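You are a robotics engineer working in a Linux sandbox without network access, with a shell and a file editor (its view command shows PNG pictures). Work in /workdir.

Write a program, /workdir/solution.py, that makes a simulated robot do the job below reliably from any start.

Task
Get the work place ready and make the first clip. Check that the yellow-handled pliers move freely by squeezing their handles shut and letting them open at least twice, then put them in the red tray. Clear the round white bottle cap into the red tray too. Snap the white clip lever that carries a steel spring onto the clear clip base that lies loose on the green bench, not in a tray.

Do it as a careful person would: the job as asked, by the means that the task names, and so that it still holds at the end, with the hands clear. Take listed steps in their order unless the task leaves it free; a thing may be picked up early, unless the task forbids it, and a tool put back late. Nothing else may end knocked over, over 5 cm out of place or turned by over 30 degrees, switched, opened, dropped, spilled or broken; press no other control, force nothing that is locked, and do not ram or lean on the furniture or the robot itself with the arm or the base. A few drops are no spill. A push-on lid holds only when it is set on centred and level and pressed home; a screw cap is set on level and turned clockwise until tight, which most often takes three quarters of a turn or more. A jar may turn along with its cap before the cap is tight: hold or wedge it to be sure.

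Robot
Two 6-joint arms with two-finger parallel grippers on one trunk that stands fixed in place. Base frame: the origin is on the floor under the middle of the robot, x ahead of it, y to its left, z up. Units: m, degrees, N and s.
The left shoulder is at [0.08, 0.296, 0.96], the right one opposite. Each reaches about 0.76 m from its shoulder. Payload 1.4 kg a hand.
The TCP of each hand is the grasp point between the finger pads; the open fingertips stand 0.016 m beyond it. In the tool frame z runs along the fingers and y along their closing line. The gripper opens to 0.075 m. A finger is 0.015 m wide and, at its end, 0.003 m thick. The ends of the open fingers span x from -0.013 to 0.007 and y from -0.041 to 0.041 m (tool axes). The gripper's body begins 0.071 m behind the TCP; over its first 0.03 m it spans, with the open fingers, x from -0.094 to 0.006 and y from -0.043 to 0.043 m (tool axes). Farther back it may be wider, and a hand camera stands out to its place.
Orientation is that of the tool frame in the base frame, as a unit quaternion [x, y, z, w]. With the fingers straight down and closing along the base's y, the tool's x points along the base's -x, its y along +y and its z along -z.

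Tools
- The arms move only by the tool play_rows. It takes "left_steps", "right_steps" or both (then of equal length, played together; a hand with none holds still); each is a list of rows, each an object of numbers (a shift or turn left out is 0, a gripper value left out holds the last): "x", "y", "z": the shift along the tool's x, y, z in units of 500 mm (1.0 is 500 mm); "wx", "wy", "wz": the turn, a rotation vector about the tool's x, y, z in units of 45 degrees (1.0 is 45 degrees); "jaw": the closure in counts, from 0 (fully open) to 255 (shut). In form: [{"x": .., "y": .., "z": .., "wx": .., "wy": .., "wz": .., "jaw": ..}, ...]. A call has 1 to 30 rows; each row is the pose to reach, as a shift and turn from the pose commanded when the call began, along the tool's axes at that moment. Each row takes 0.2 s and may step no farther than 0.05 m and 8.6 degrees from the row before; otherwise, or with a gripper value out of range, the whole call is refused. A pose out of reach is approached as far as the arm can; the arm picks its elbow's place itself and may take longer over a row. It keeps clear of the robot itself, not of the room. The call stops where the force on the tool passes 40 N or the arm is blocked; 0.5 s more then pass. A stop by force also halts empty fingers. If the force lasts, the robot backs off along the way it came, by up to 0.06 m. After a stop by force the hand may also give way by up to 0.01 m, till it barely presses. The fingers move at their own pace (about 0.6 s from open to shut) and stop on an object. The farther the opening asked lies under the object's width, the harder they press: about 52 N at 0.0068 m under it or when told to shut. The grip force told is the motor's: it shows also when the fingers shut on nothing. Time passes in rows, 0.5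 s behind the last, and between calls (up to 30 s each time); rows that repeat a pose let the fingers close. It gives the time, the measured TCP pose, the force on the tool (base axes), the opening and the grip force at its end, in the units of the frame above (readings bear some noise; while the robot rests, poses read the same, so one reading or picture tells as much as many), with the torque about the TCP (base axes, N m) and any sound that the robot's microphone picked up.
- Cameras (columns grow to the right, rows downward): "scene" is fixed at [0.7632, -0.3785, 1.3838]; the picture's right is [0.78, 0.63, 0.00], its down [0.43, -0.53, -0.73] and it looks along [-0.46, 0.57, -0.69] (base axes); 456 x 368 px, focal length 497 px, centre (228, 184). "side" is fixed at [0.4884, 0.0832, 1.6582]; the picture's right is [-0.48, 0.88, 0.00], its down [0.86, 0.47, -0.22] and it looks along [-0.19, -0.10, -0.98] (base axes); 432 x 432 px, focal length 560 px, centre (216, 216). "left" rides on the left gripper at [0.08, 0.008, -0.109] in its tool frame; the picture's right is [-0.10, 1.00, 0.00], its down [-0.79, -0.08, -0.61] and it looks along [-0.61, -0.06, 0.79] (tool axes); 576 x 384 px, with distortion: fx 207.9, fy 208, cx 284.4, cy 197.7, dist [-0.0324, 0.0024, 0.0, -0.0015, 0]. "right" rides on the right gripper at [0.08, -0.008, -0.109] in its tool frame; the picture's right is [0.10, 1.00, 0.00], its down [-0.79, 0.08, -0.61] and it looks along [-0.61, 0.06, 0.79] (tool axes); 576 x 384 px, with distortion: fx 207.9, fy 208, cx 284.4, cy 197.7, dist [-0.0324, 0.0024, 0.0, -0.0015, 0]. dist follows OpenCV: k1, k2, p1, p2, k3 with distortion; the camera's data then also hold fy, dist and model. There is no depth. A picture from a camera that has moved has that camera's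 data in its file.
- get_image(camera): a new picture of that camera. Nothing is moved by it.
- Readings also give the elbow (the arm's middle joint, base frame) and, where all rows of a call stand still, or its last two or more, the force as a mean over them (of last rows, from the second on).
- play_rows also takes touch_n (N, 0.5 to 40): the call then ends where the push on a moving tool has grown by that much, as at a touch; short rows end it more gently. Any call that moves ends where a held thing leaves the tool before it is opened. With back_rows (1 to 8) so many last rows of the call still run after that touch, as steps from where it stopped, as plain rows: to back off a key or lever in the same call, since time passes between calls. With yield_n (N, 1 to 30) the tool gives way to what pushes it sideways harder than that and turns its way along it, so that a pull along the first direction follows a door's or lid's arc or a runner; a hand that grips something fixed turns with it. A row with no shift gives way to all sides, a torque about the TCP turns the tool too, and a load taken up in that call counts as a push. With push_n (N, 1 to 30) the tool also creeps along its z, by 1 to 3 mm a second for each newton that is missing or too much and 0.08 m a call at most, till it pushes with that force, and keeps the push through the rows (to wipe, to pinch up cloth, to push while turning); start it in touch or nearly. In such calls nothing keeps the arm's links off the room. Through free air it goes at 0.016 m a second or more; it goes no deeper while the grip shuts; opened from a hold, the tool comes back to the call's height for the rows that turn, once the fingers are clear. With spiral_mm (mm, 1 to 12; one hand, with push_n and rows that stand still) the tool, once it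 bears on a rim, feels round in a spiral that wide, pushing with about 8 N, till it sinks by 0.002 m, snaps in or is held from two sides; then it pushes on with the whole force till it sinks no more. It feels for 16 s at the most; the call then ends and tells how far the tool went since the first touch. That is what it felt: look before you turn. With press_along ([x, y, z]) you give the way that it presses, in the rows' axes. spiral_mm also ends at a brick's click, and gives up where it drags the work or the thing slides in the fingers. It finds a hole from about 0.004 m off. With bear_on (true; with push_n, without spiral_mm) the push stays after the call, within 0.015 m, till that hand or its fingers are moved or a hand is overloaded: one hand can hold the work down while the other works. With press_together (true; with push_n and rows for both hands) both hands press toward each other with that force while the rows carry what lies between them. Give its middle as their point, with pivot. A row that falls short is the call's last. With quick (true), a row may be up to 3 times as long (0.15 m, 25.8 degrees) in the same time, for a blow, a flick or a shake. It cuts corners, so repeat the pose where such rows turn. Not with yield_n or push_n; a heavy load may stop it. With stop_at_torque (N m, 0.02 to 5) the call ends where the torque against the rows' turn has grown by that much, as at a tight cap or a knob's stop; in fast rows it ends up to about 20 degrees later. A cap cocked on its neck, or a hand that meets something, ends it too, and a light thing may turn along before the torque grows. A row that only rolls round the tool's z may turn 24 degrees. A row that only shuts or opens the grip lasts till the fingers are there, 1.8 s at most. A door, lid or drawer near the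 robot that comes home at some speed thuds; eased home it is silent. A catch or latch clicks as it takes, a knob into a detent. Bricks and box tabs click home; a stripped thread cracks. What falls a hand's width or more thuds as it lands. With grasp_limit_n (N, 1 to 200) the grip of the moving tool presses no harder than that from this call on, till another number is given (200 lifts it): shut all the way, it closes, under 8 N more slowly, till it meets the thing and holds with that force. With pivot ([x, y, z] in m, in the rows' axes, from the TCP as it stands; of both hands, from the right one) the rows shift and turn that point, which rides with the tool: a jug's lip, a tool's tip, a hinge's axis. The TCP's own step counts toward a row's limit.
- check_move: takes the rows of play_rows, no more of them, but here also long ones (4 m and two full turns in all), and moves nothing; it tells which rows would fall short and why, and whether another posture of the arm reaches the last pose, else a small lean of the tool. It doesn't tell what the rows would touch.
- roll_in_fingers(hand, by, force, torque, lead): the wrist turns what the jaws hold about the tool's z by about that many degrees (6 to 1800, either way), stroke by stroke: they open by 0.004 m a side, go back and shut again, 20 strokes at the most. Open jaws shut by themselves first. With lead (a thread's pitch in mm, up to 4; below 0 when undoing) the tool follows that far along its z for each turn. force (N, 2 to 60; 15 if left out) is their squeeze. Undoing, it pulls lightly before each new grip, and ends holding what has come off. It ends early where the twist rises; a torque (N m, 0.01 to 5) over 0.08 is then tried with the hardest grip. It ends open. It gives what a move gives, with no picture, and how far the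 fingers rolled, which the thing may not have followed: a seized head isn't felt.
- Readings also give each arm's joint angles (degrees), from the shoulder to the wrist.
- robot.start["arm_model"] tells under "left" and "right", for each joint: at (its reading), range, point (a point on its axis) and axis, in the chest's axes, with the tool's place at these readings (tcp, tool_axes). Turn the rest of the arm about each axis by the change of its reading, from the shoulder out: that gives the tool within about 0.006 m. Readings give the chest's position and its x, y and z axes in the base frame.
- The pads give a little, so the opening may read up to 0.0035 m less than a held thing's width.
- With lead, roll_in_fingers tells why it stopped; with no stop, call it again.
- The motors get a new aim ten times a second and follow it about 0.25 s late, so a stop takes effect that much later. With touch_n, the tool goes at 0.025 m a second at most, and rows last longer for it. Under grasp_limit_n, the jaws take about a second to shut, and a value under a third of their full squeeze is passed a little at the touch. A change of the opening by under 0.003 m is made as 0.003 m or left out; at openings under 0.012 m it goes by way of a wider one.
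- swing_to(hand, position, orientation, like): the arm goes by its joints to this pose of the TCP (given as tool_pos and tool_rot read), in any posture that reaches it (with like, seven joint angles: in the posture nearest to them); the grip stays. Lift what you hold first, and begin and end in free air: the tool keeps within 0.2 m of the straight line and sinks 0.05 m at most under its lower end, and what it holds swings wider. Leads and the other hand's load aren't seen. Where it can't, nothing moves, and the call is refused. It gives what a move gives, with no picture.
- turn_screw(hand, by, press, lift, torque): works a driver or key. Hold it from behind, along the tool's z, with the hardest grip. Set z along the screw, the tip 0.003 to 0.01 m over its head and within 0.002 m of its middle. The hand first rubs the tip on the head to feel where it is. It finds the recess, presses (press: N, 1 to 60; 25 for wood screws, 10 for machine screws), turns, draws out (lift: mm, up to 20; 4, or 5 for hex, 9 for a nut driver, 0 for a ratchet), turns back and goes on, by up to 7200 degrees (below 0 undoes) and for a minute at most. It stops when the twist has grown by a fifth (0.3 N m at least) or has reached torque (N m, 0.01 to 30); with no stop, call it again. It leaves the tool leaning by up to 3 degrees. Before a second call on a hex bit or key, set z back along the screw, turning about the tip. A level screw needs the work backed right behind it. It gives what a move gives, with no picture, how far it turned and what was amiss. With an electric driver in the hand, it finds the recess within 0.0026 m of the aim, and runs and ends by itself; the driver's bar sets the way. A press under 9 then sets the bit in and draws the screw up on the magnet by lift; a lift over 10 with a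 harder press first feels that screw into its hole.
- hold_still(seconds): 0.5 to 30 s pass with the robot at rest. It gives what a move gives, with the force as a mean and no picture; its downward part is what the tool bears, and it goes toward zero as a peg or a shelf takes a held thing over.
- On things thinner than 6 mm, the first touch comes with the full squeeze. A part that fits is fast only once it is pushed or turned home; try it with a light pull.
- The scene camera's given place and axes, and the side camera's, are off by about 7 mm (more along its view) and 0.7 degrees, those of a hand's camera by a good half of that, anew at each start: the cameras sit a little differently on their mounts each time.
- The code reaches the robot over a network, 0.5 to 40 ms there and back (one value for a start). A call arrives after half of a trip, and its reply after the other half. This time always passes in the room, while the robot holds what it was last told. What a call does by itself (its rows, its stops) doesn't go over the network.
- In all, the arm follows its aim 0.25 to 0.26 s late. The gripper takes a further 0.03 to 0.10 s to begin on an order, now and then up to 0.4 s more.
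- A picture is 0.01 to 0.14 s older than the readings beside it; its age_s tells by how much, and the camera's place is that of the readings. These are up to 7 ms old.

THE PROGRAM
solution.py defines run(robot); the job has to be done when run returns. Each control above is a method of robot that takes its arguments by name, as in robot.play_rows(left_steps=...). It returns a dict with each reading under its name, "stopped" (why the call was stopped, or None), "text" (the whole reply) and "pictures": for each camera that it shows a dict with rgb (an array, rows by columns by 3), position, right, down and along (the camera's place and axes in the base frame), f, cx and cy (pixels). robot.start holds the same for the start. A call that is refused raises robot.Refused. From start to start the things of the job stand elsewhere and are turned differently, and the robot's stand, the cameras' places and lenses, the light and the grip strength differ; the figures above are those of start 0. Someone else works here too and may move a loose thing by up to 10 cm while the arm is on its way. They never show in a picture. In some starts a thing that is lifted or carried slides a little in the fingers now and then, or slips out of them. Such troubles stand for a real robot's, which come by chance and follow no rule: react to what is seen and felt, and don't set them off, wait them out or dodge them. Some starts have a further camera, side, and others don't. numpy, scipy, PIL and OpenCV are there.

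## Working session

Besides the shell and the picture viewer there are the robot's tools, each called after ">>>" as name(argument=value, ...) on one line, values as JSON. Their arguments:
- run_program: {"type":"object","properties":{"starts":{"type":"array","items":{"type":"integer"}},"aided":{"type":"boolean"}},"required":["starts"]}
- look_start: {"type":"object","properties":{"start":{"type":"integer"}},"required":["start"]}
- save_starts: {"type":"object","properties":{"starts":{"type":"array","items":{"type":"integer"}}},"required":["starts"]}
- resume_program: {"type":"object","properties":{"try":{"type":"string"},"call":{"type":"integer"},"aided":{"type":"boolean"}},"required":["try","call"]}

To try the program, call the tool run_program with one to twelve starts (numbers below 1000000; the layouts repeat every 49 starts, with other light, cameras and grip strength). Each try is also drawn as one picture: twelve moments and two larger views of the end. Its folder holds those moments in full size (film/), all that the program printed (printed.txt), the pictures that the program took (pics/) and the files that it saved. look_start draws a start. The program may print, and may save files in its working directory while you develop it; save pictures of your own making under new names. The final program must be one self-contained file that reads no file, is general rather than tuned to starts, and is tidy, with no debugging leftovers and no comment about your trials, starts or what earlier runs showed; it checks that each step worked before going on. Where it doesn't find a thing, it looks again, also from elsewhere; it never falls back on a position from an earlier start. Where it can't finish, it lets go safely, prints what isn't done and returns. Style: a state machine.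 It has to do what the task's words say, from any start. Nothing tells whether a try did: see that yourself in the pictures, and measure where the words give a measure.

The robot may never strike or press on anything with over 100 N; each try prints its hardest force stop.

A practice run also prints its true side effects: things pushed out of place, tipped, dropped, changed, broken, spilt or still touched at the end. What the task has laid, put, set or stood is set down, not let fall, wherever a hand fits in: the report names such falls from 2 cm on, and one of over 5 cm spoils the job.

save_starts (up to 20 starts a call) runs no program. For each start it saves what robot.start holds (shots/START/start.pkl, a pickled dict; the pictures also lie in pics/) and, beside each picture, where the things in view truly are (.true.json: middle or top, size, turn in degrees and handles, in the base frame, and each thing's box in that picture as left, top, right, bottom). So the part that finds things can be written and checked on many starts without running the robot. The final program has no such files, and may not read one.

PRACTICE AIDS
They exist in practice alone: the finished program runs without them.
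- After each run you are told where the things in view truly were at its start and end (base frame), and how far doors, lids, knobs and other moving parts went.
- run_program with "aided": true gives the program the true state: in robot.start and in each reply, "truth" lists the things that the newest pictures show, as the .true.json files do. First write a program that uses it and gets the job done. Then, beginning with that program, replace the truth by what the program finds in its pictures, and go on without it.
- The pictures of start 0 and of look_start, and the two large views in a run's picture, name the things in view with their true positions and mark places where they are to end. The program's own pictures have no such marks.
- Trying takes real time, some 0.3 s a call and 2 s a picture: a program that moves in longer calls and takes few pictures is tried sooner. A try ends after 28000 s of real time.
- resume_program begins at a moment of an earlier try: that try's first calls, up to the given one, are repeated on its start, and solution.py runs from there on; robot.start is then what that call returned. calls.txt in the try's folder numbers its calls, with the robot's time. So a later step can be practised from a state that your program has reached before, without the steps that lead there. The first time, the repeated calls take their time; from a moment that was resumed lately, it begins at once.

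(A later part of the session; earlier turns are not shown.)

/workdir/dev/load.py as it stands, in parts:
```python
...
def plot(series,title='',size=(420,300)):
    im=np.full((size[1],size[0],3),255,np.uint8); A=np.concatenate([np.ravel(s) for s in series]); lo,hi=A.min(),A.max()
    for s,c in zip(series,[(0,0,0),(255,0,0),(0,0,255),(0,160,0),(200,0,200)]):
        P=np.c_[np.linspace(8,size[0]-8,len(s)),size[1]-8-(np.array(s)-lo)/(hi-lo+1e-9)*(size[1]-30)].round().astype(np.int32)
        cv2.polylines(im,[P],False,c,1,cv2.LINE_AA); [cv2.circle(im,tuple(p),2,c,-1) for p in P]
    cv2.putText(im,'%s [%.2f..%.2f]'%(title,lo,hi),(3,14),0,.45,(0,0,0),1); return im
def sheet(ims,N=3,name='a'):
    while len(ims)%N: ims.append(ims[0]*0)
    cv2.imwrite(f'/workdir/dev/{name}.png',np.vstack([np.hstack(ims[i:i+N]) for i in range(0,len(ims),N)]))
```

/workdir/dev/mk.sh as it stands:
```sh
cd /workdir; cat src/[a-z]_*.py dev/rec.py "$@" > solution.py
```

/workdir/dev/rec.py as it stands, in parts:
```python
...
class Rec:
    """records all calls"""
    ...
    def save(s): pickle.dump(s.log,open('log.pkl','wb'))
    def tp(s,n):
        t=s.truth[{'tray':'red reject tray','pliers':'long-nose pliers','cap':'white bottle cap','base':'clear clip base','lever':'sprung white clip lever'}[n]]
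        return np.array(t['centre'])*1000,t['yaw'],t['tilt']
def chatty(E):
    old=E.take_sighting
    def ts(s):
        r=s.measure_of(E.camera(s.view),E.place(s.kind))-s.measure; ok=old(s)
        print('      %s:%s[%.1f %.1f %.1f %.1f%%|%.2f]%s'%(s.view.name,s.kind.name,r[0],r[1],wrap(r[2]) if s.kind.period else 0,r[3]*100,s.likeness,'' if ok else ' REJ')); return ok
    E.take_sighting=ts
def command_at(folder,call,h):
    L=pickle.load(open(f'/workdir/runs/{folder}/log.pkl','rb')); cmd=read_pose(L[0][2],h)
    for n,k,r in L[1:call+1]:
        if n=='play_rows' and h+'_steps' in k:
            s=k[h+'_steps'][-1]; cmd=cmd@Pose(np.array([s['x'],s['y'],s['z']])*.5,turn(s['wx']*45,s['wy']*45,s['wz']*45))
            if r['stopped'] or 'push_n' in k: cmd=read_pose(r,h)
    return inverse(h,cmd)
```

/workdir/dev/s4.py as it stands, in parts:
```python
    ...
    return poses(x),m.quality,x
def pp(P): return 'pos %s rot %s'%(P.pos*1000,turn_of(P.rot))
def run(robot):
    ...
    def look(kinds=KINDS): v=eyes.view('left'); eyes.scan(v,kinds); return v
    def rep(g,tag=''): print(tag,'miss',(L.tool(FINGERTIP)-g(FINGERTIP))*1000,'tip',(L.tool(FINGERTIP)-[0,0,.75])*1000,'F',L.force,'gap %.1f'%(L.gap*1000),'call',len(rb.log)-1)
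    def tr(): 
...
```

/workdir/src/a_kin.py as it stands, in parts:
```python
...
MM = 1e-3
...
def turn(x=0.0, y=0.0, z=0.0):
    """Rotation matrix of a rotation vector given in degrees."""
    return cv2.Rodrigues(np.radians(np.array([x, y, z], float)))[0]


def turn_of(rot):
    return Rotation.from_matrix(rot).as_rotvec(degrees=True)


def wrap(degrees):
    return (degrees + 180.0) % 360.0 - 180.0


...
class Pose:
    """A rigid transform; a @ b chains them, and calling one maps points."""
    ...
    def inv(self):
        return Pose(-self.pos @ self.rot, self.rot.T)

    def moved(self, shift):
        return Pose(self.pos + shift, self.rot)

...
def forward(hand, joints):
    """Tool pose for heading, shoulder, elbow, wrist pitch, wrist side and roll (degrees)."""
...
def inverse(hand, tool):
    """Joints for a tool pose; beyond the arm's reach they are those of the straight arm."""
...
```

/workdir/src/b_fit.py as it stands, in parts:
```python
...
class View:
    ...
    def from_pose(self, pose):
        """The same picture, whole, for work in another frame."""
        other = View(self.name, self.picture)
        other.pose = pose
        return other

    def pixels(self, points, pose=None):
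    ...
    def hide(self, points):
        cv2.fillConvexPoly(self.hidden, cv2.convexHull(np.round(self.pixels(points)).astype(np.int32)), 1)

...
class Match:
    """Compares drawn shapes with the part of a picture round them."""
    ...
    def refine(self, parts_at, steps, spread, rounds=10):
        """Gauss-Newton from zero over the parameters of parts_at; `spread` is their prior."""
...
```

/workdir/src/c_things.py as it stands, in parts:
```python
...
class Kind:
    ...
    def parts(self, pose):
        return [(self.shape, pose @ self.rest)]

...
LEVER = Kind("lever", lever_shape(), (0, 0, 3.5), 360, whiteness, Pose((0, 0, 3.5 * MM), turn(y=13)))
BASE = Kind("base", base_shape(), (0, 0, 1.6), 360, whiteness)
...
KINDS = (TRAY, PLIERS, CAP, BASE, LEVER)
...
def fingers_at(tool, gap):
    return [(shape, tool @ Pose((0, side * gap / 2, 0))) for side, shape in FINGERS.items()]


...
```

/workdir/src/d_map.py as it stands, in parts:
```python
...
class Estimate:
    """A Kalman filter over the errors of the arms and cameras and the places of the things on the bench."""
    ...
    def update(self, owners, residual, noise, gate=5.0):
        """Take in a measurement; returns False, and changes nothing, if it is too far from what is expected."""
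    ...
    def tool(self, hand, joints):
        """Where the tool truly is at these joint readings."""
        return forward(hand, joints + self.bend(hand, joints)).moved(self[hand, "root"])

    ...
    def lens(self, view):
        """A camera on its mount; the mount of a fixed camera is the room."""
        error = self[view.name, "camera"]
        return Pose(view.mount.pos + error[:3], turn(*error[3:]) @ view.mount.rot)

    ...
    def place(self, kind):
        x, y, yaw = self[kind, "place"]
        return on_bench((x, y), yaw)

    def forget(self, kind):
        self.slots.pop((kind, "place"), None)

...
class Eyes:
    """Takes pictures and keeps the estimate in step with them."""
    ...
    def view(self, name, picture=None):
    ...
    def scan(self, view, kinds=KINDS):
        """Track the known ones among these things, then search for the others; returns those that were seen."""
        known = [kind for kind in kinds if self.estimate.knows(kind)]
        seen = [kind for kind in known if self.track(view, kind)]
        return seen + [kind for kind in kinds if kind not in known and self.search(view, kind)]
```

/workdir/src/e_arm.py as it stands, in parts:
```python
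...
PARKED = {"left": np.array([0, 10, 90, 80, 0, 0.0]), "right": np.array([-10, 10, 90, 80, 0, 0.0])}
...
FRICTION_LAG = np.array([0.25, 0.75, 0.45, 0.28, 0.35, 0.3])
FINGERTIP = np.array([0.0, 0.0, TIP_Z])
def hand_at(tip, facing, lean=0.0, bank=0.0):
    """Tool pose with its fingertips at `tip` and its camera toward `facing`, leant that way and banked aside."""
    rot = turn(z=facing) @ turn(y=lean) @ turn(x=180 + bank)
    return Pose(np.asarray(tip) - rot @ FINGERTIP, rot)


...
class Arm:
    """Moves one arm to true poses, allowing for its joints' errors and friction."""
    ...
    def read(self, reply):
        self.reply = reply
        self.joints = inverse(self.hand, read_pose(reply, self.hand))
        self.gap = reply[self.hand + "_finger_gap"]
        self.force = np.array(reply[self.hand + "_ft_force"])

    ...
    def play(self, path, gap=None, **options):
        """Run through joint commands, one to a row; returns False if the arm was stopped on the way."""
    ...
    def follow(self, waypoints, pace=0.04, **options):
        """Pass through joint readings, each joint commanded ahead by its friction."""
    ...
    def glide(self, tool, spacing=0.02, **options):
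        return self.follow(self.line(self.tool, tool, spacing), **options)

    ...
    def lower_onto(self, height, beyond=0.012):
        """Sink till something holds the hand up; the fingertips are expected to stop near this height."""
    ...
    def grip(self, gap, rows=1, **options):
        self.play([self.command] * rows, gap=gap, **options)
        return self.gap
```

View /workdir/dev/a.png

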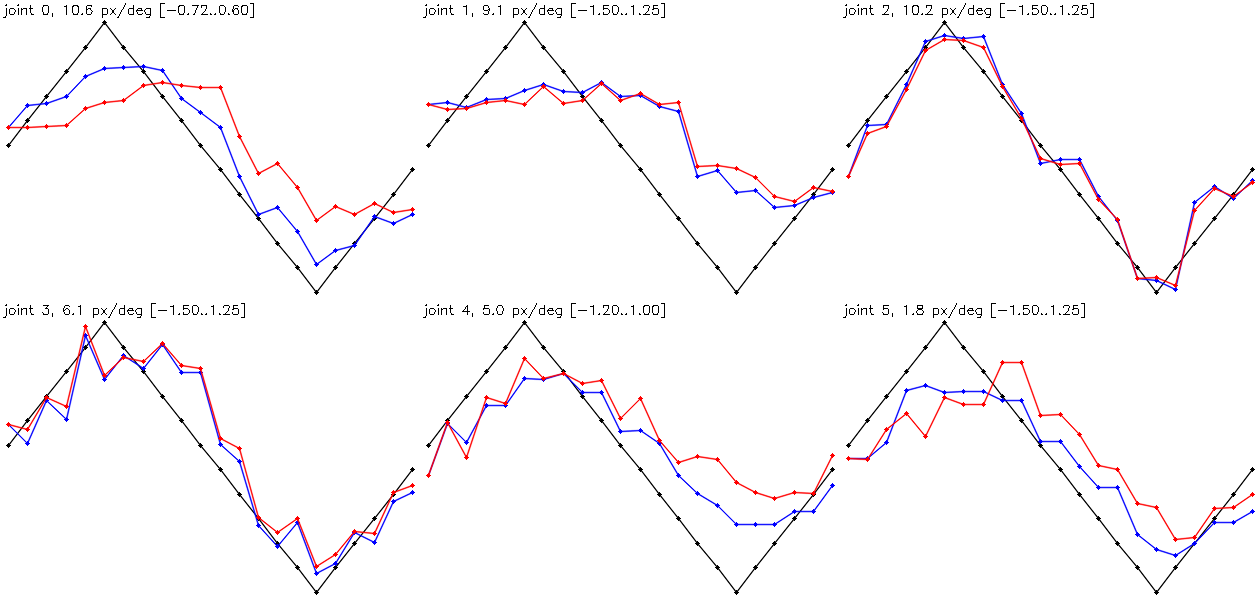

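```bash
cd /workdir && cat > dev/t.py <<'EOF'
exec(open('/workdir/dev/load.py').read())
D=pickle.load(open('runs/017_start3/sysid.pkl','rb'))
q0=D[0][1]
ims=[]
for j in range(6):
    ims.append(plot([[d[1][j]-q0[j] for d in D],[d[2][j]-q0[j] for d in D]],'joint %d'%j,(760,230)))
sheet(ims,2)
for d in D[66:88]: print(d[1]-q0,d[2]-q0,d[3],d[4],d[5])
EOF
python dev/t.py
```

```text
[-0.12  0.    0.    0.25  0.    0.  ] [-0.18 -0.12 -0.23  0.46 -0.14 -0.04] [32.5, 54.3, 0.0, 65.1, 54.9, 88.7, 15.8] [-5.8  4.4 -0.8] [0.02, -0.01, -0.02]
[-0.12  0.    0.    0.5   0.    0.  ] [-0.15 -0.26 -0.11  0.27 -0.05 -0.07] [32.5, 54.2, 0.0, 65.0, 54.8, 88.7, 15.8] [ 4.2 -2.3  0. ] [0.04, -0.02, 0.02]
[-0.12  0.    0.    0.75  0.    0.  ] [-0.25 -0.12 -0.28  0.7   0.03 -0.1 ] [32.6, 54.3, 0.0, 65.0, 55.1, 88.8, 15.8] [-2.8  1.5  0.5] [0.0, 0.0, -0.01]
[-0.12  0.    0.    1.    0.    0.  ] [-0.22 -0.29 -0.02  0.51  0.08 -0.01] [32.6, 54.2, 0.0, 65.0, 55.1, 88.8, 15.8] [ 3.5 -2.8 -0.6] [0.01, 0.03, 0.01]
[-0.12  0.    0.    1.25  0.    0.  ] [-0.27 -0.2  -0.09  1.36  0.06 -0.08] [32.6, 54.2, 0.0, 65.1, 55.8, 88.7, 15.8] [ 4.8 -3.   0.5] [0.01, 0.06, 0.0]
[-0.12  0.    0.    1.5   0.    0.  ] [-0.25 -0.29  0.39  0.92 -0.05 -0.1 ] [32.6, 54.3, 0.0, 65.3, 55.6, 88.7, 15.8] [ 2.5 -0.2 -0.3] [0.03, 0.0, -0.03]
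[-0.12  0.    0.    1.25  0.    0.  ] [-0.22 -0.15  0.17  1.16  0.01 -0.02] [32.5, 54.3, 0.0, 65.4, 55.6, 88.7, 15.8] [-0.7 -0.2 -0.6] [0.0, 0.0, 0.02]
[-0.12  0.    0.    1.    0.    0.  ] [-0.22 -0.28  0.06  1.03  0.05 -0.02] [32.5, 54.2, 0.0, 65.1, 55.6, 88.8, 15.8] [ 1.8 -0.8 -1.1] [-0.03, 0.08, -0.01]
[-0.12  0.    0.    0.75  0.    0.  ] [-0.18 -0.06 -0.4   1.27  0.05 -0.06] [32.5, 54.3, 0.0, 65.0, 55.6, 88.7, 15.8] [-1.9  1.7  1.1] [0.01, 0.0, 0.03]
[-0.12  0.    0.    0.5   0.    0.  ] [-0.26 -0.11 -0.47  0.99 -0.02 -0.08] [32.6, 54.4, 0.0, 64.6, 55.5, 88.7, 15.8] [ 2.8 -1.3  0.1] [0.03, 0.05, 0.0]
[-0.12  0.    0.    0.25  0.    0.  ] [-0.19 -0.06 -0.53  0.99 -0.02 -0.03] [32.5, 54.4, 0.0, 64.6, 55.5, 88.7, 15.8] [-2.8  1.8  0. ] [0.04, 0.03, -0.01]
[-0.12  0.    0.    0.    0.    0.  ] [-0.22 -0.   -0.57  0.26  0.06 -0.01] [32.5, 54.4, 0.0, 64.6, 54.7, 88.8, 15.8] [ 2.  -1.5  0.5] [0.0, 0.02, 0.01]
[-0.12  0.    0.   -0.25  0.    0.  ] [-0.33  0.08 -0.74  0.08  0.05 -0.02] [32.7, 54.4, 0.0, 64.7, 54.4, 88.7, 15.8] [-0.3  0.   0.3] [0.03, -0.01, -0.05]
[-0.12  0.    0.   -0.5   0.    0.  ] [-0.28 -0.15 -0.26 -0.57 -0.02 -0.06] [32.6, 54.4, 0.0, 64.7, 54.1, 88.7, 15.8] [ 1.6 -0.4  1.4] [0.04, 0.02, 0.0]
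[-0.12  0.    0.   -0.75  0.    0.  ] [-0.11 -0.06 -0.39 -0.79 -0.05 -0.11] [32.4, 54.4, 0.0, 64.7, 53.8, 88.7, 15.7] [ 2.9 -3.   1.6] [0.05, 0.01, 0.06]
[-0.12  0.    0.   -1.    0.    0.  ] [-0.24  0.05 -0.59 -0.54  0.02 -0.1 ] [32.6, 54.4, 0.0, 64.7, 53.8, 88.7, 15.8] [-0.2  0.5 -0.1] [0.03, -0.02, 0.02]
[-0.12  0.    0.   -1.25  0.    0.  ] [-0.26 -0.1  -0.18 -1.06  0.01 -0.08] [32.6, 54.4, 0.0, 64.9, 53.5, 88.7, 15.8] [ 0.1 -0.3  0. ] [0.02, 0.01, 0.0]
[-0.12  0.    0.   -1.    0.    0.  ] [-0.21 -0.04 -0.23 -0.96 -0.04 -0.12] [32.5, 54.4, 0.0, 64.9, 53.5, 88.7, 15.8] [ 2.7 -2.3  0.5] [-0.03, 0.01, -0.01]
[-0.12  0.    0.   -0.75  0.    0.  ] [-0.2   0.01 -0.31 -0.64  0.08 -0.03] [32.5, 54.4, 0.0, 65.0, 53.7, 88.7, 15.8] [ 0.  -0.2  0.5] [0.01, 0.0, 0.0]
[-0.12  0.    0.   -0.5   0.    0.  ] [-0.15 -0.   -0.08 -0.74  0.03  0.05] [32.5, 54.4, 0.0, 65.1, 53.7, 88.7, 15.8] [ 2.5 -2.  -0.7] [0.02, 0.03, 0.01]
[-0.12  0.    0.   -0.25  0.    0.  ] [-0.2   0.08 -0.22 -0.33 -0.   -0.02] [32.5, 54.4, 0.0, 65.2, 54.0, 88.7, 15.8] [ 3.9 -2.6  0.1] [0.04, 0.0, 0.03]
[-0.12  0.    0.    0.    0.    0.  ] [-0.14 -0.03  0.16 -0.23 -0.05 -0.08] [32.5, 54.4, 0.0, 65.3, 54.3, 88.7, 15.8] [-1.2  0.6  0. ] [0.0, -0.05, 0.03]
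```

View /workdir/dev/a.png

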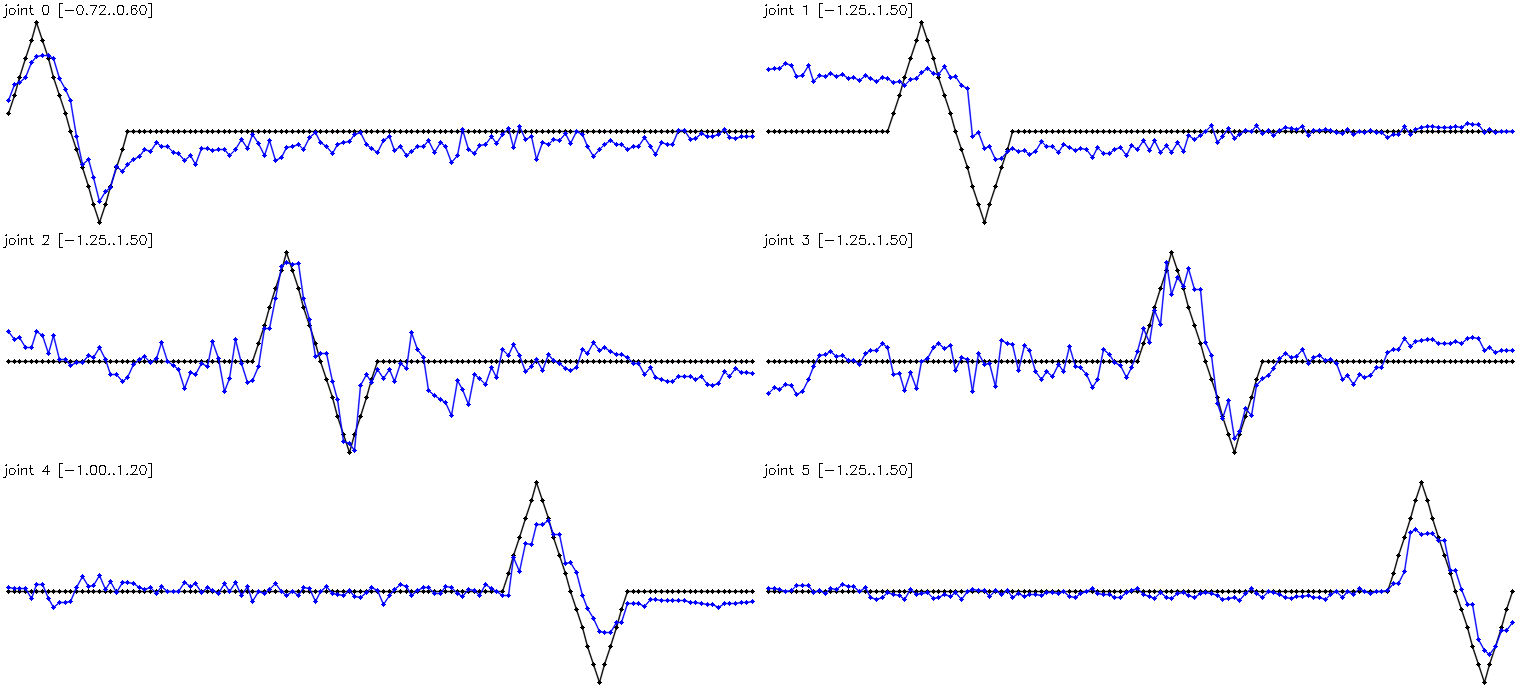

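```bash
cd /workdir && cat > dev/t.py <<'EOF'
exec(open('/workdir/dev/load.py').read())
D=pickle.load(open('runs/017_start3/sysid.pkl','rb')); R=np.load('dev/sysid.npy')
q0=D[0][1]; Rz=turn(z=q0[0])
c=np.array([forward('left',d[1]).pos@Rz for d in D])*1000; r=np.array([forward('left',d[2]).pos@Rz for d in D])*1000
ims=[plot([c[:,k]-c[0,k],r[:,k]-c[0,k]],n,(760,230)) for k,n in enumerate(['radial','side','z'])]
ims+=[plot([R[:,4]],'col resid',(760,230)),plot([R[:,5]],'row resid',(760,230))]
ja=np.array([d[3] for d in D]); ims.append(plot([ja[:,3]-ja[0,3],np.array([d[2][2] for d in D])-D[0][2][2]],'elbow',(760,230)))
sheet(ims,2)
p=D[3][-1]; print({k:v for k,v in p.items() if k!='rgb'})
EOF
python dev/t.py
```

```text
{'position': array([0.36, 0.08, 0.89]), 'right': array([ 0.38,  0.93, -0.04]), 'down': array([ 0.69, -0.25,  0.68]), 'along': array([ 0.62, -0.28, -0.74]), 'f': 207.9, 'cx': 284.4, 'cy': 197.7, 'fy': 208.0, 'dist': array([-0.03,  0.  ,  0.  , -0.  ,  0.  ]), 'model': 'radial', 'age_s': 0.025}
```

View /workdir/dev/a.png

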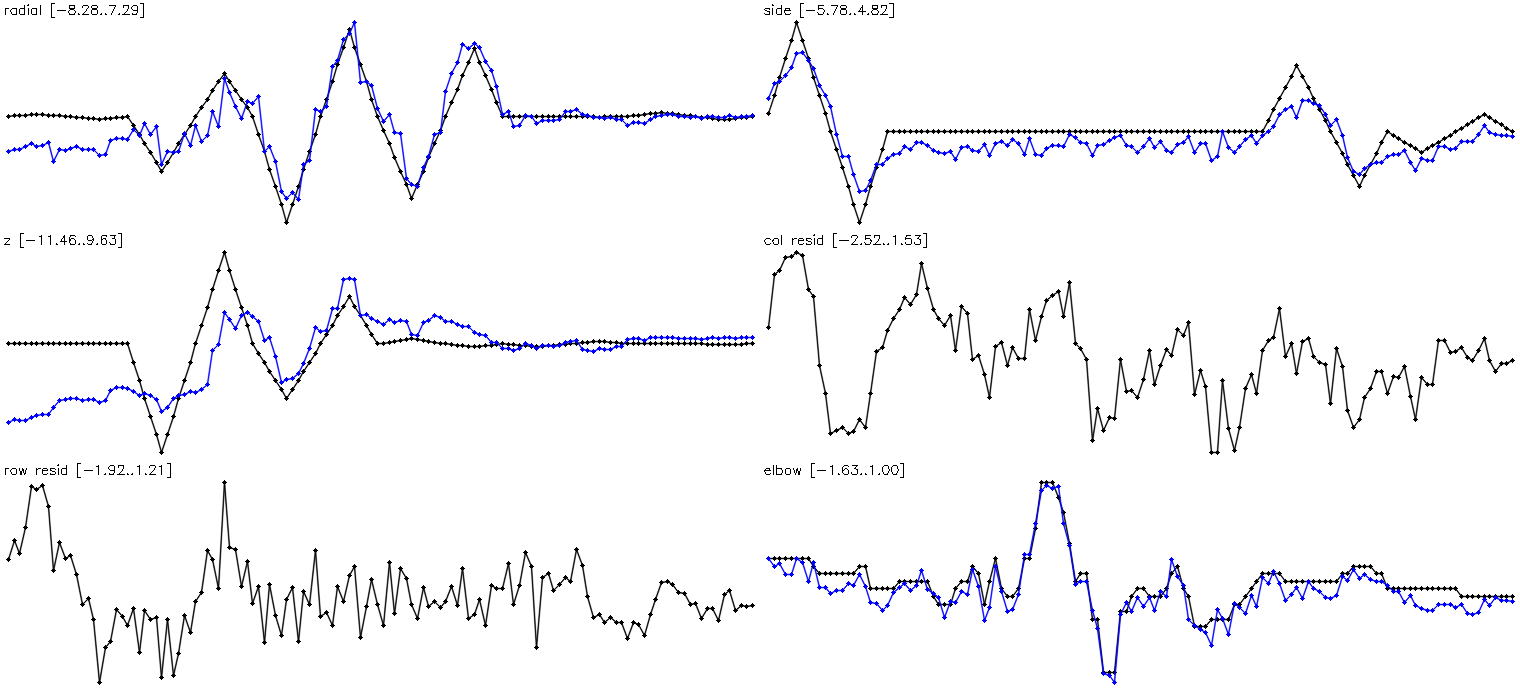

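```bash
cd /workdir && cat > dev/s6.py <<'EOF'
def run(robot):
    rb=Rec(robot); E=Estimate(); rb.start=rb.hold_still(seconds=.5)
    L=Arm('left',rb,E); L.command=command_at('015_start3',20,'left'); out=[]
    L.glide(L.tool.moved([0,0,.025])); Rz=turn(z=L.joints[0])
    try:
        for n in (1,4,12):
          for k in range(3):
            for s in [1]*7+[-1]*14+[1]*7:
                c0=forward('left',L.command); path=[inverse('left',c0.moved(Rz[:,k]*s*.001*(i+1)/n)) for i in range(n)]
                L.play(path); a=L.joints; L.read(rb.hold_still(seconds=.5)); b=L.joints
                out.append((n,k,L.command,a,b))
    finally: pickle.dump(out,open('sysid.pkl','wb'))
EOF
sh dev/mk.sh dev/s6.py
```

```text
(no output)
```

>>> resume_program(try="015_start3", call=21)

```text
start 3: the program ran to its end; ended at 702 s after 506 calls; force stops 0; side effects: lever is still touched; picture: runs/018_start3/film.png
truly, at the start (base frame, m): pliers handle middle [0.347, 0.143, 0.755], turned to -0.0 degrees (shut 0.0, open 18.0); long-nose pliers middle [0.325, 0.157, 0.755], turned -109.0 degrees; reject tray top [0.491, -0.026, 0.754], turned -140.0 degrees; white bottle cap middle [0.576, -0.099, 0.755], turned -50.0 degrees; clear clip base middle [0.419, 0.057, 0.753], turned 157.0 degrees; sprung white clip lever middle [0.416, 0.161, 0.754], turned -135.0 degrees; red reject tray middle [0.491, -0.026, 0.764], turned -140.0 degrees; press lever middle [0.277, 0.531, 0.911], turned to -0.0 degrees (shut 0.0, open 42.0); small blue basket middle [0.548, 0.371, 0.801], turned 151.0 degrees; clip thumb lever middle [0.601, 0.073, 0.758], turned to -0.0 degrees (shut 0.0, open 8.0); spring press middle [0.281, 0.536, 0.789], turned 135.0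 degrees; clip thumb lever middle [0.638, 0.107, 0.758], turned to -0.0 degrees (shut 0.0, open 8.0); finished spring clip middle [0.636, 0.105, 0.757], turned -132.0 degrees
truly, at the end (base frame, m): pliers handle middle [0.347, 0.143, 0.755], turned to -0.0 degrees (shut 0.0, open 18.0); long-nose pliers middle [0.325, 0.157, 0.755], turned -109.0 degrees; reject tray top [0.491, -0.026, 0.754], turned -140.0 degrees; white bottle cap middle [0.576, -0.099, 0.755], turned -50.0 degrees; clear clip base middle [0.419, 0.057, 0.753], turned 157.0 degrees; sprung white clip lever middle [0.449, 0.043, 0.797], turned 158.0 degrees; steel clip spring middle [0.454, 0.041, 0.796], turned 158.0 degrees; red reject tray middle [0.491, -0.026, 0.764], turned -140.0 degrees; clip thumb lever middle [0.601, 0.073, 0.758], turned to -0.0 degrees (shut 0.0, open 8.0); finished spring clip middle [0.599, 0.072, 0.757], turned -159.0 degrees; clip thumb lever middle [0.635, 0.039, 0.758], turned to -0.0 degrees (shut 0.0, open 8.0); finished spring clip middle [0.634, 0.037, 0.757], turned -127.0 degrees; finished spring clip middle [0.636, 0.105, 0.757], turned -132.0 degrees; clip thumb lever middle [0.638, 0.107, 0.758], turned to -0.0 degrees (shut 0.0, open 8.0); yellow parts tray middle [0.653, 0.059, 0.759], turned 135.0 degrees; clip thumb lever middle [0.666, 0.009, 0.758], turned to -0.0 degrees (shut 0.0, open 8.0)
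truly, parts that move: pliers handle turns from 0 (shut) to 18 (open) degrees: -0 at the start, -0 to -0 on the way, -0 at the end; press lever turns from 0 (shut) to 42 (open) degrees: -0 at the start, -0 to -0 on the way, -0 at the end; clip thumb lever turns from 0 (shut) to 8 (open) degrees: -0 at the start, -0 to -0 on the way, -0 at the end; clip thumb lever turns from 0 (shut) to 8 (open) degrees: -0 at the start, -0 to -0 on the way, -0 at the end; clip thumb lever turns from 0 (shut) to 8 (open) degrees: -0 at the start, -0 to -0 on the way, -0 at the end; clip thumb lever turns from 0 (shut) to 8 (open) degrees: -0 at the start, -0 to -0 on the way, -0 at the end
```

```bash
cd /workdir && cat > dev/t.py <<'EOF'
exec(open('/workdir/dev/load.py').read())
D=pickle.load(open('runs/018_start3/sysid.pkl','rb'))
q0=D[0][2]; Rz=turn(z=q0[0]); ims=[]
for k,nm in enumerate(['radial','side','z']):
  for n in (1,4,12):
    X=np.array([[forward('left',q).pos@Rz for q in d[2:]] for d in D if d[0]==n])*1000
    ims.append(plot([X[:,i,k]-X[0,0,k] for i in range(3)],nm+' rows %d'%n,(520,260)))
sheet(ims,3)
EOF
python dev/t.py
```

```text
(no output)
```

View /workdir/dev/a.png

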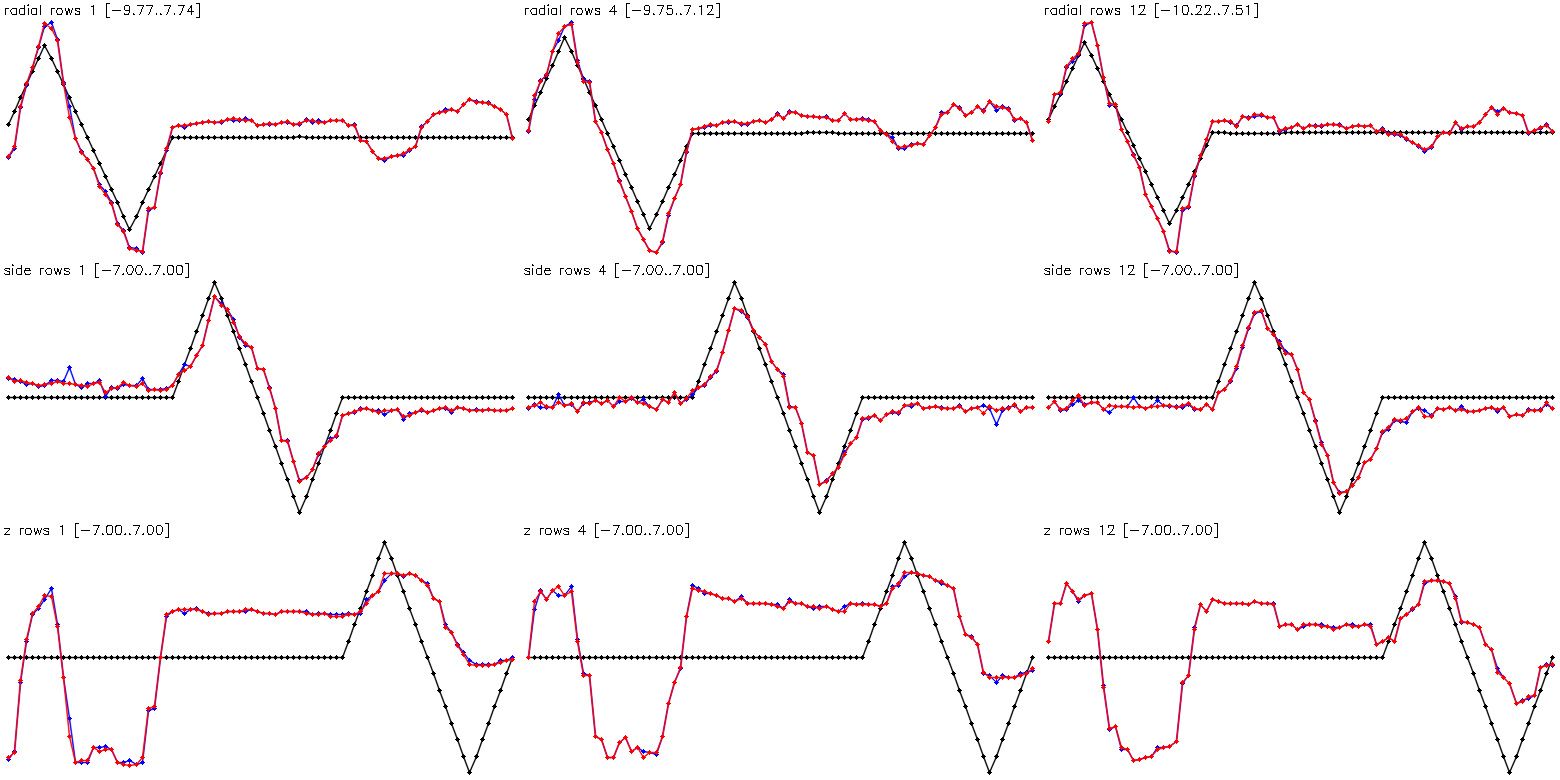

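View /workdir/dev/l.png

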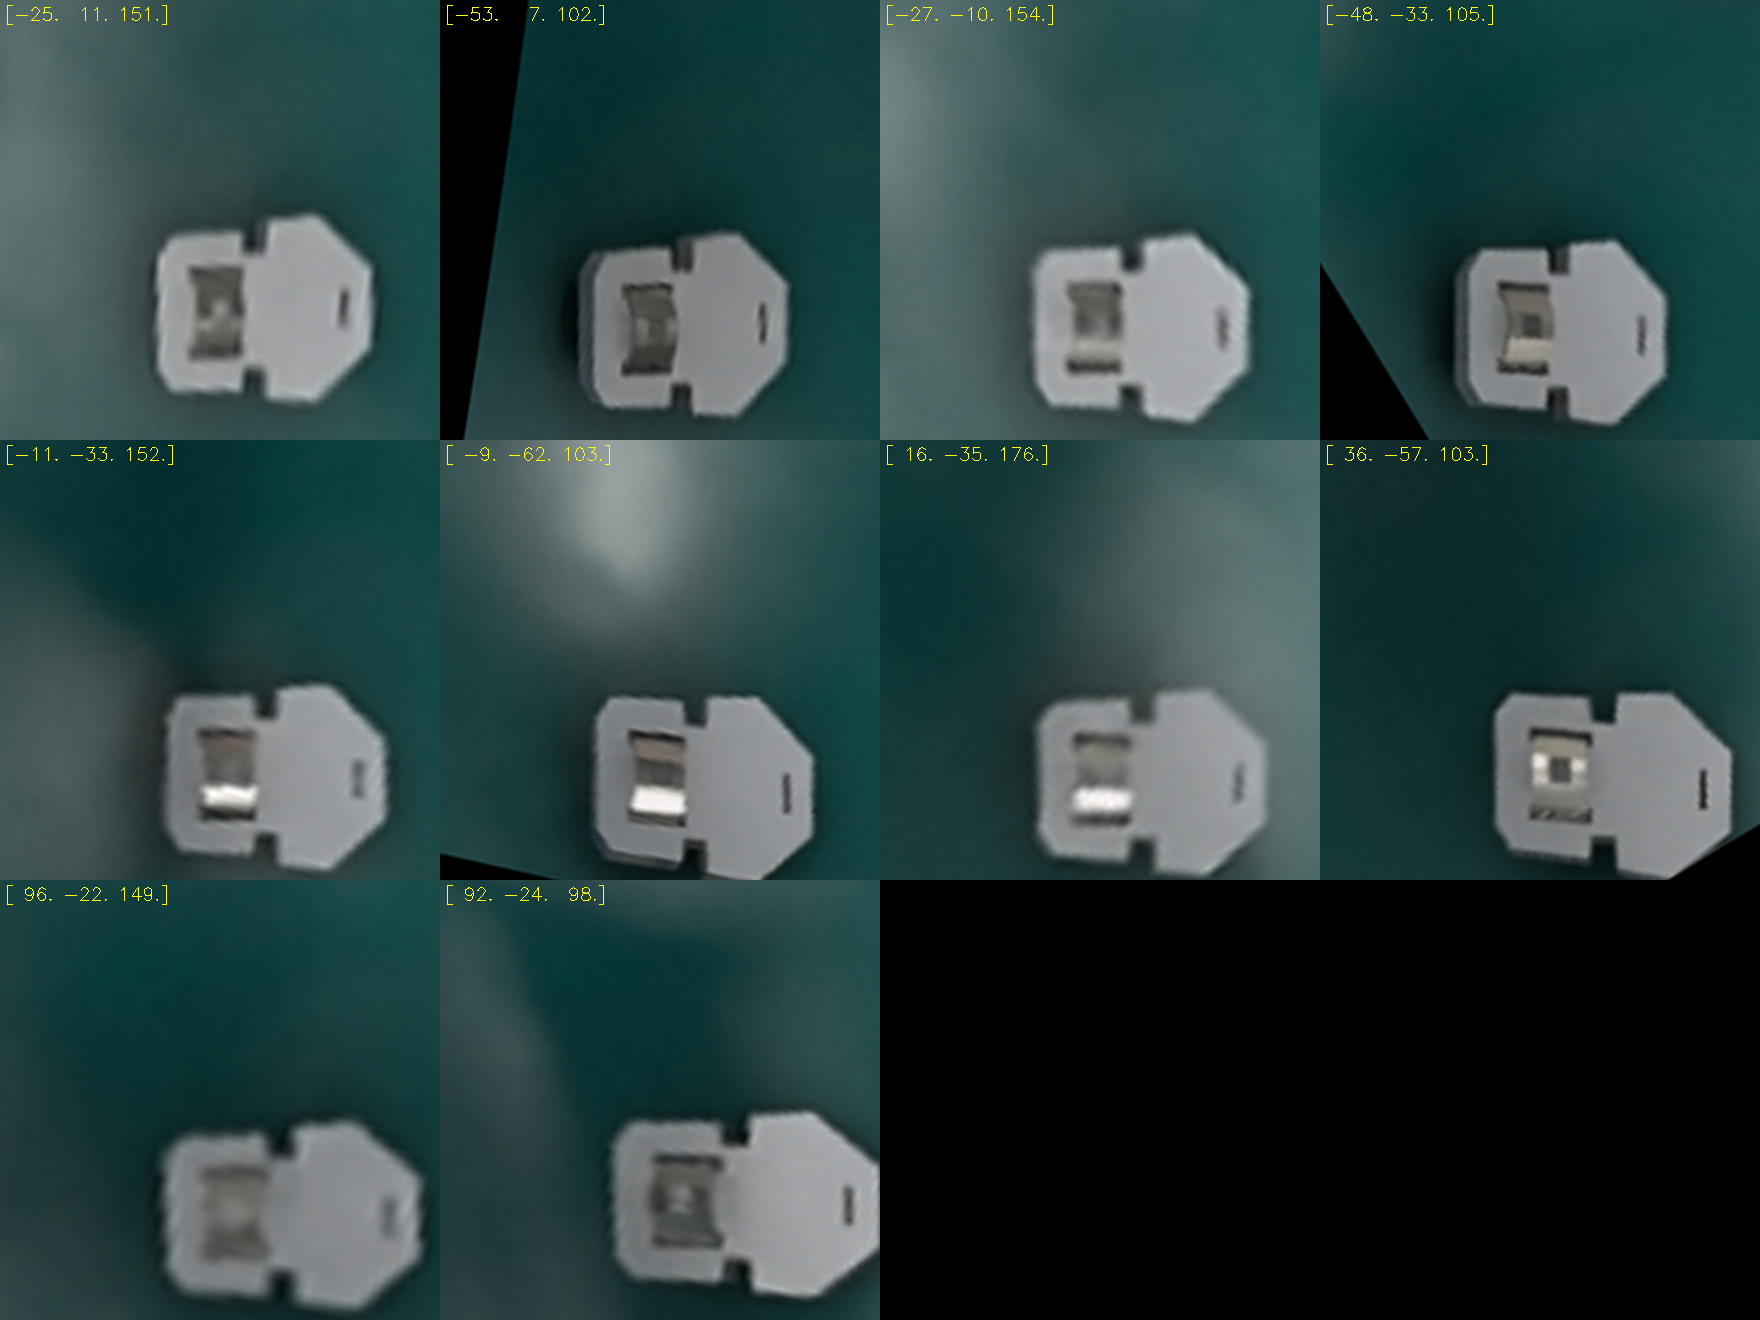

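```bash
cd /workdir && cat >> dev/rec.py <<'EOF'
def dump_state(rb,E,arms,eyes,tag,**more):
    slots={(getattr(a,'name',a),b):v for (a,b),v in E.slots.items()}
    pickle.dump(dict(slots=slots,x=E.x,cov=E.cov,arms={h:(a.command,a.reply) for h,a in arms.items()},mounts={h:(m.pos,m.rot) for h,m in eyes.mounts.items()},fixed=eyes.fixed,last=eyes.last_joints,more={k:((v.pos,v.rot) if isinstance(v,Pose) else v) for k,v in more.items()}),open('state_%s.pkl'%tag,'wb'))
    print('STATE',tag,'call',len(rb.log)-1)
def load_state(rb,path):
    S=pickle.load(open('/workdir/runs/'+path,'rb')); E=Estimate(); K={k.name:k for k in KINDS}
    E.slots={(K.get(a,a),b):v for (a,b),v in S['slots'].items()}; E.x,E.cov=S['x'],S['cov']; arms={}
    for h,(c,r) in S['arms'].items():
        a=Arm.__new__(Arm); a.hand,a.robot,a.estimate=h,rb,E; a.read(r); a.command=c; arms[h]=a
    eyes=Eyes.__new__(Eyes); eyes.robot,eyes.estimate,eyes.arms=rb,E,arms; eyes.fixed=S['fixed']; eyes.last_joints=S['last']; eyes.mounts={h:Pose(*m) for h,m in S['mounts'].items()}
    return E,arms,eyes,{k:(Pose(*v) if isinstance(v,tuple) else v) for k,v in S['more'].items()}
EOF
cat > dev/clip0.py <<'EOF'
SEAT=Pose((-.0028,0,.004))
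FL=Pose((0,0,0),turn(x=180))
def pp(P): return 'pos %s rot %s'%(P.pos*1000,turn_of(P.rot))
def held_fit(view,E,guess,spread=(3,.5,.5,2,4,4)):
    own=view.from_pose(E.lens(view)); F=fingers_at(Pose(),view.gap)
    m=Match(own,F+[(LEVER.shape,guess)],margin=8,window=own.pixels(guess(LEVER.shape.points)))
    def pose(x):
        m.blur=.3+.25*np.exp(x[6]); return Pose(guess.pos+x[:3]*MM,turn(*x[3:6])@guess.rot)
    x=m.refine(lambda x:F+[(LEVER.shape,pose(x))],[.2,.2,.3,2,1.5,1,.3],list(spread)+[1],rounds=14)
    return pose(x),m.quality,x
def base_shift(view,E,held):
    "base pose as seen, lever masked"
    old=view.hidden.copy(); view.hidden[:]=0; view.hide(E.tool(view.name,view.joints)(held(LEVER.shape.points)))
    view.hidden=np.maximum(old,cv2.dilate(view.hidden,np.ones((4,4),np.uint8)))
    B=E.place(BASE); m=Match(view,BASE.parts(B),margin=10)
    def pose(x): m.blur=.3+.25*np.exp(x[2]); return B@Pose([x[0]*MM,x[1]*MM,0])
    x=m.refine(lambda x:BASE.parts(pose(x)),[.2,.2,.3],[5,5,1],rounds=14)
    return pose(x),m.quality
def nudge(arm,shift,point):
    js=[1,3,4]; P=lambda q:forward(arm.hand,q)(point)
    J=np.array([P(arm.joints+np.eye(6)[j]*.1)-P(arm.joints) for j in js]).T/.1
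    d=np.linalg.solve(J,shift); c=arm.command.copy()
    for j,dj,n in zip(js,d,np.linalg.norm(J,axis=0)):
        if abs(dj)*n>.00015:
            w=np.sign(dj); c[j]+=dj+w*max(0,.6*FRICTION_LAG[j]-w*(c[j]-arm.joints[j]))
    return arm.play([c])
class T:
    def __init__(s,rb,E,L): s.rb,s.E,s.L=rb,E,L
    def rep(s,g,tag=''): L=s.L; print(tag,'miss',(L.tool(FINGERTIP)-g(FINGERTIP))*1000,'tip',(L.tool(FINGERTIP)-[0,0,.75])*1000,'F',L.force,'gap %.1f'%(L.gap*1000),'call',len(s.rb.log)-1)
    def tr(s):
        (a,ya,ta),(b,yb,tb)=s.rb.tp('lever'),s.rb.tp('base'); return 'TRUE rel %s %d %d base %s %d %d'%((a-b)@turn(z=yb)+[2.8,0,-1],wrap(ya-yb),ta,b,yb,tb)
EOF
cat > dev/s7.py <<'EOF'
def run(robot):
    rb=Rec(robot); E=Estimate()
    L,R=Arm('left',rb,E),Arm('right',rb,E); arms={'left':L,'right':R}; eyes=Eyes(rb,E,arms); t=T(rb,E,L)
    def look(kinds=KINDS): v=eyes.view('left'); eyes.scan(v,kinds); return v
    try:
        for c in eyes.fixed[::-1]+['left']: eyes.scan(eyes.view(c,picture=rb.start['pictures'][c]))
        R.follow([PARKED['right']])
        for q in ([-32,33,80,57,0,-25],[-20,33,85,60,0,70]):
            L.follow([np.array(q,float)]); look()
        chatty(E)
        def grasp(h,x=-.008): P=E.place(LEVER); return hand_at(P([x,0,h]),P.yaw,18)
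        L.glide(grasp(.05),gap=.030); look()
        g=grasp(.012); L.glide(g); t.rep(g); look([LEVER])
        for i in range(5):
            g=grasp(.009); nudge(L,g(FINGERTIP)-L.tool(FINGERTIP),FINGERTIP); t.rep(g)
        print(L.lower_onto(.75)); t.rep(g,'touch')
        print(E.update(('left',),lambda:np.array([E.tool('left',L.joints)(FINGERTIP)[2]-.7515]),[.0005]))
        look([LEVER])
        for i in range(5):
            g=grasp(.0035); nudge(L,g(FINGERTIP)-L.tool(FINGERTIP),FINGERTIP); t.rep(g)
        look([LEVER]); dump_state(rb,E,arms,eyes,'open')
        guess=L.tool.inv()@E.place(LEVER)@LEVER.rest; print('guess',pp(FL@guess))
        L.grip(0,rows=5,grasp_limit_n=4); t.rep(g,'shut');eyes.view('left'); print(t.tr()); L.grip(0,rows=2,grasp_limit_n=35); t.rep(g,'shut'); E.forget(LEVER); eyes.view('left'); print(t.tr())
        g=L.tool.moved([0,0,.018]); L.glide(g,spacing=.003); t.rep(g,'lift'); v=look([BASE]); print(t.tr())
        guess=Pose([guess.pos[0],0,guess.pos[2]],turn(x=180)@turn(y=-5))
        held,q,x=held_fit(v,E,guess); print('held',pp(FL@held),q,x,'world tilt',np.degrees(np.arcsin(-(L.tool@held).rot[2,0])))
        def over(dx,dy,h): return (E.place(BASE)@Pose([dx,dy,h])@SEAT)@held.inv()
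        g=over(-.028,0,.012); L.glide(g); t.rep(g); v=look([BASE]); print(t.tr())
        h2,q,x=held_fit(v,E,guess); print('held',pp(FL@h2),q,x,'world tilt',np.degrees(np.arcsin(-(L.tool@h2).rot[2,0])))
        dump_state(rb,E,arms,eyes,'behind',held=held)
    finally:
        rb.save()
EOF
sh dev/mk.sh dev/clip0.py dev/s7.py
```

```text
(no output)
```

>>> run_program(starts=[3], aided=true)

```text
start 3: the program ran to its end; ended at 35 s after 30 calls; force stops 0; side effects: lever is still touched; picture: runs/019_start3/film.png
truly, at the start (base frame, m): pliers handle middle [0.347, 0.143, 0.755], turned to -0.0 degrees (shut 0.0, open 18.0); long-nose pliers middle [0.325, 0.157, 0.755], turned -109.0 degrees; reject tray top [0.491, -0.026, 0.754], turned -140.0 degrees; white bottle cap middle [0.576, -0.099, 0.755], turned -50.0 degrees; clear clip base middle [0.419, 0.057, 0.753], turned 157.0 degrees; sprung white clip lever middle [0.416, 0.161, 0.754], turned -135.0 degrees; red reject tray middle [0.491, -0.026, 0.764], turned -140.0 degrees; press lever middle [0.277, 0.531, 0.911], turned to -0.0 degrees (shut 0.0, open 42.0); small blue basket middle [0.548, 0.371, 0.801], turned 151.0 degrees; clip thumb lever middle [0.601, 0.073, 0.758], turned to -0.0 degrees (shut 0.0, open 8.0); spring press middle [0.281, 0.536, 0.789], turned 135.0 degrees; clip thumb lever middle [0.638, 0.107, 0.758], turned to -0.0 degrees (shut 0.0, open 8.0); finished spring clip middle [0.636, 0.105, 0.757], turned -132.0 degrees
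truly, at the end (base frame, m): pliers handle middle [0.347, 0.143, 0.755], turned to -0.0 degrees (shut 0.0, open 18.0); long-nose pliers middle [0.325, 0.157, 0.755], turned -109.0 degrees; reject tray top [0.491, -0.026, 0.754], turned -140.0 degrees; white bottle cap middle [0.576, -0.099, 0.755], turned -50.0 degrees; clear clip base middle [0.419, 0.057, 0.753], turned 157.0 degrees; steel clip spring middle [0.454, 0.042, 0.765], turned 157.0 degrees; sprung white clip lever middle [0.449, 0.044, 0.767], turned 157.0 degrees; red reject tray middle [0.491, -0.026, 0.764], turned -140.0 degrees; finished spring clip middle [0.599, 0.072, 0.757], turned -159.0 degrees; clip thumb lever middle [0.601, 0.073, 0.758], turned to -0.0 degrees (shut 0.0, open 8.0); finished spring clip middle [0.634, 0.037, 0.757], turned -127.0 degrees; clip thumb lever middle [0.635, 0.039, 0.758], turned to -0.0 degrees (shut 0.0, open 8.0); finished spring clip middle [0.636, 0.105, 0.757], turned -132.0 degrees; clip thumb lever middle [0.638, 0.107, 0.758], turned to -0.0 degrees (shut 0.0, open 8.0); yellow parts tray middle [0.653, 0.059, 0.759], turned 135.0 degrees; clip thumb lever middle [0.666, 0.009, 0.758], turned to -0.0 degrees (shut 0.0, open 8.0)
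truly, parts that move: pliers handle turns from 0 (shut) to 18 (open) degrees: -0 at the start, -0 to -0 on the way, -0 at the end; press lever turns from 0 (shut) to 42 (open) degrees: -0 at the start, -0 to -0 on the way, -0 at the end; clip thumb lever turns from 0 (shut) to 8 (open) degrees: -0 at the start, -0 to -0 on the way, -0 at the end; clip thumb lever turns from 0 (shut) to 8 (open) degrees: -0 at the start, -0 to -0 on the way, -0 at the end; clip thumb lever turns from 0 (shut) to 8 (open) degrees: -0 at the start, -0 to -0 on the way, -0 at the end; clip thumb lever turns from 0 (shut) to 8 (open) degrees: -0 at the start, -0 to -0 on the way, -0 at the end; clip thumb lever turns from 0 (shut) to 8 (open) degrees: -0 at the start, -0 to -0 on the way, -0 at the end; clip thumb lever turns from 0 (shut) to 8 (open) degrees: -0 at the start, -0 to -0 on the way, -0 at the end
      left:base[0.9 3.0 -1.8 -1.1%|0.92]
      left:lever[0.1 -0.5 -0.9 0.1%|0.98]
 miss [-1.13 -0.96 -1.91] tip [415.45 165.74  10.09] F [3.7 0.2 0.5] gap 30.4 call 8
      left:lever[-0.5 1.4 -1.2 0.2%|0.89]
 miss [-1.8   0.67 -0.4 ] tip [413.75 167.4    8.6 ] F [-1.   0.2  2.6] gap 30.4 call 10
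 miss [ 0.42 -0.21  0.3 ] tip [415.97 166.52   9.3 ] F [-1.9  0.9  0.2] gap 30.4 call 11
 miss [-0.44  0.64 -0.13] tip [415.11 167.37   8.87] F [-1.9  2.4  0.5] gap 30.4 call 12
 miss [-1.24 -0.37 -0.46] tip [414.31 166.36   8.54] F [-2.3  0.3  0.5] gap 30.4 call 13
 miss [ 0.49 -0.37  0.01] tip [416.04 166.36   9.01] F [-2.1  2.   0. ] gap 30.4 call 14
True
touch miss [ 0.07  0.46 -8.85] tip [415.62 167.19   0.15] F [-3.7  1.   5.2] gap 30.2 call 15
True
      left:lever[-1.2 0.0 -0.9 0.5%|0.86]
 miss [-0.05 -0.45 -0.74] tip [415.47 168.36   2.76] F [ 3.1 -1.6 -2. ] gap 30.4 call 17
 miss [-0.33 -0.54 -0.73] tip [415.19 168.27   2.77] F [ 2.9 -2.2 -2.2] gap 30.4 call 18
 miss [-0.99  0.21 -0.46] tip [414.53 169.01   3.04] F [ 4.1 -1.  -1.5] gap 30.4 call 19
 miss [-0.96  0.72 -0.36] tip [414.57 169.53   3.14] F [ 2.1 -1.  -1.9] gap 30.4 call 20
 miss [-0.39 -0.88 -0.5 ] tip [415.14 167.93   3.  ] F [ 3.8 -2.1 -1.5] gap 30.4 call 21
      left:lever[0.7 -1.7 -0.1 1.4%|0.86]
STATE open call 22
guess pos [  5.82   0.21 -12.7 ] rot [ 0.15 -5.95 -0.3 ]
shut miss [-1.23 -1.33 -1.19] tip [414.29 167.47   2.31] F [ 1.8 -0.6  0. ] gap 16.6 call 23
TRUE rel [ 46.2  -94.56   0.  ] 68 13 base [419.  57. 753.] 157 0
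shut miss [-1.19 -1.29 -1.17] tip [414.33 167.52   2.33] F [ 2.7 -1.4  0. ] gap 16.0 call 25
TRUE rel [ 46.2  -94.56   0.  ] 68 13 base [419.  57. 753.] 157 0
lift miss [ 0.28 -0.07 -0.41] tip [414.63 167.47  19.94] F [-0.2  1.6 -2.1] gap 16.0 call 27
      left:base[2.6 1.4 0.0 0.2%|0.92]
TRUE rel [ 46.2  -94.56  18.  ] 68 13 base [419.  57. 753.] 157 0
held pos [  6.08   0.06 -12.07] rot [-0.27 -0.41  0.69] 0.9242803770298322 [ 0.25 -0.06 -0.63 -0.3  -4.59 -0.68  0.97] world tilt 18.512739334294352
 miss [-0.14 -0.69  0.17] tip [447.76  43.47  12.28] F [-8.7  5.4  1. ] gap 16.0 call 29
      left:base[1.9 3.1 -0.2 -0.7%|0.94]
TRUE rel [-29.89   0.24  13.  ] 0 6 base [419.  57. 753.] 157 0
held pos [  6.14   0.04 -12.41] rot [-0.2  -0.46 -1.82] 0.9262082572988592 [ 0.32 -0.04 -0.29 -0.12 -4.54  1.83  0.48] world tilt 0.034241089704206286
STATE behind call 30
```

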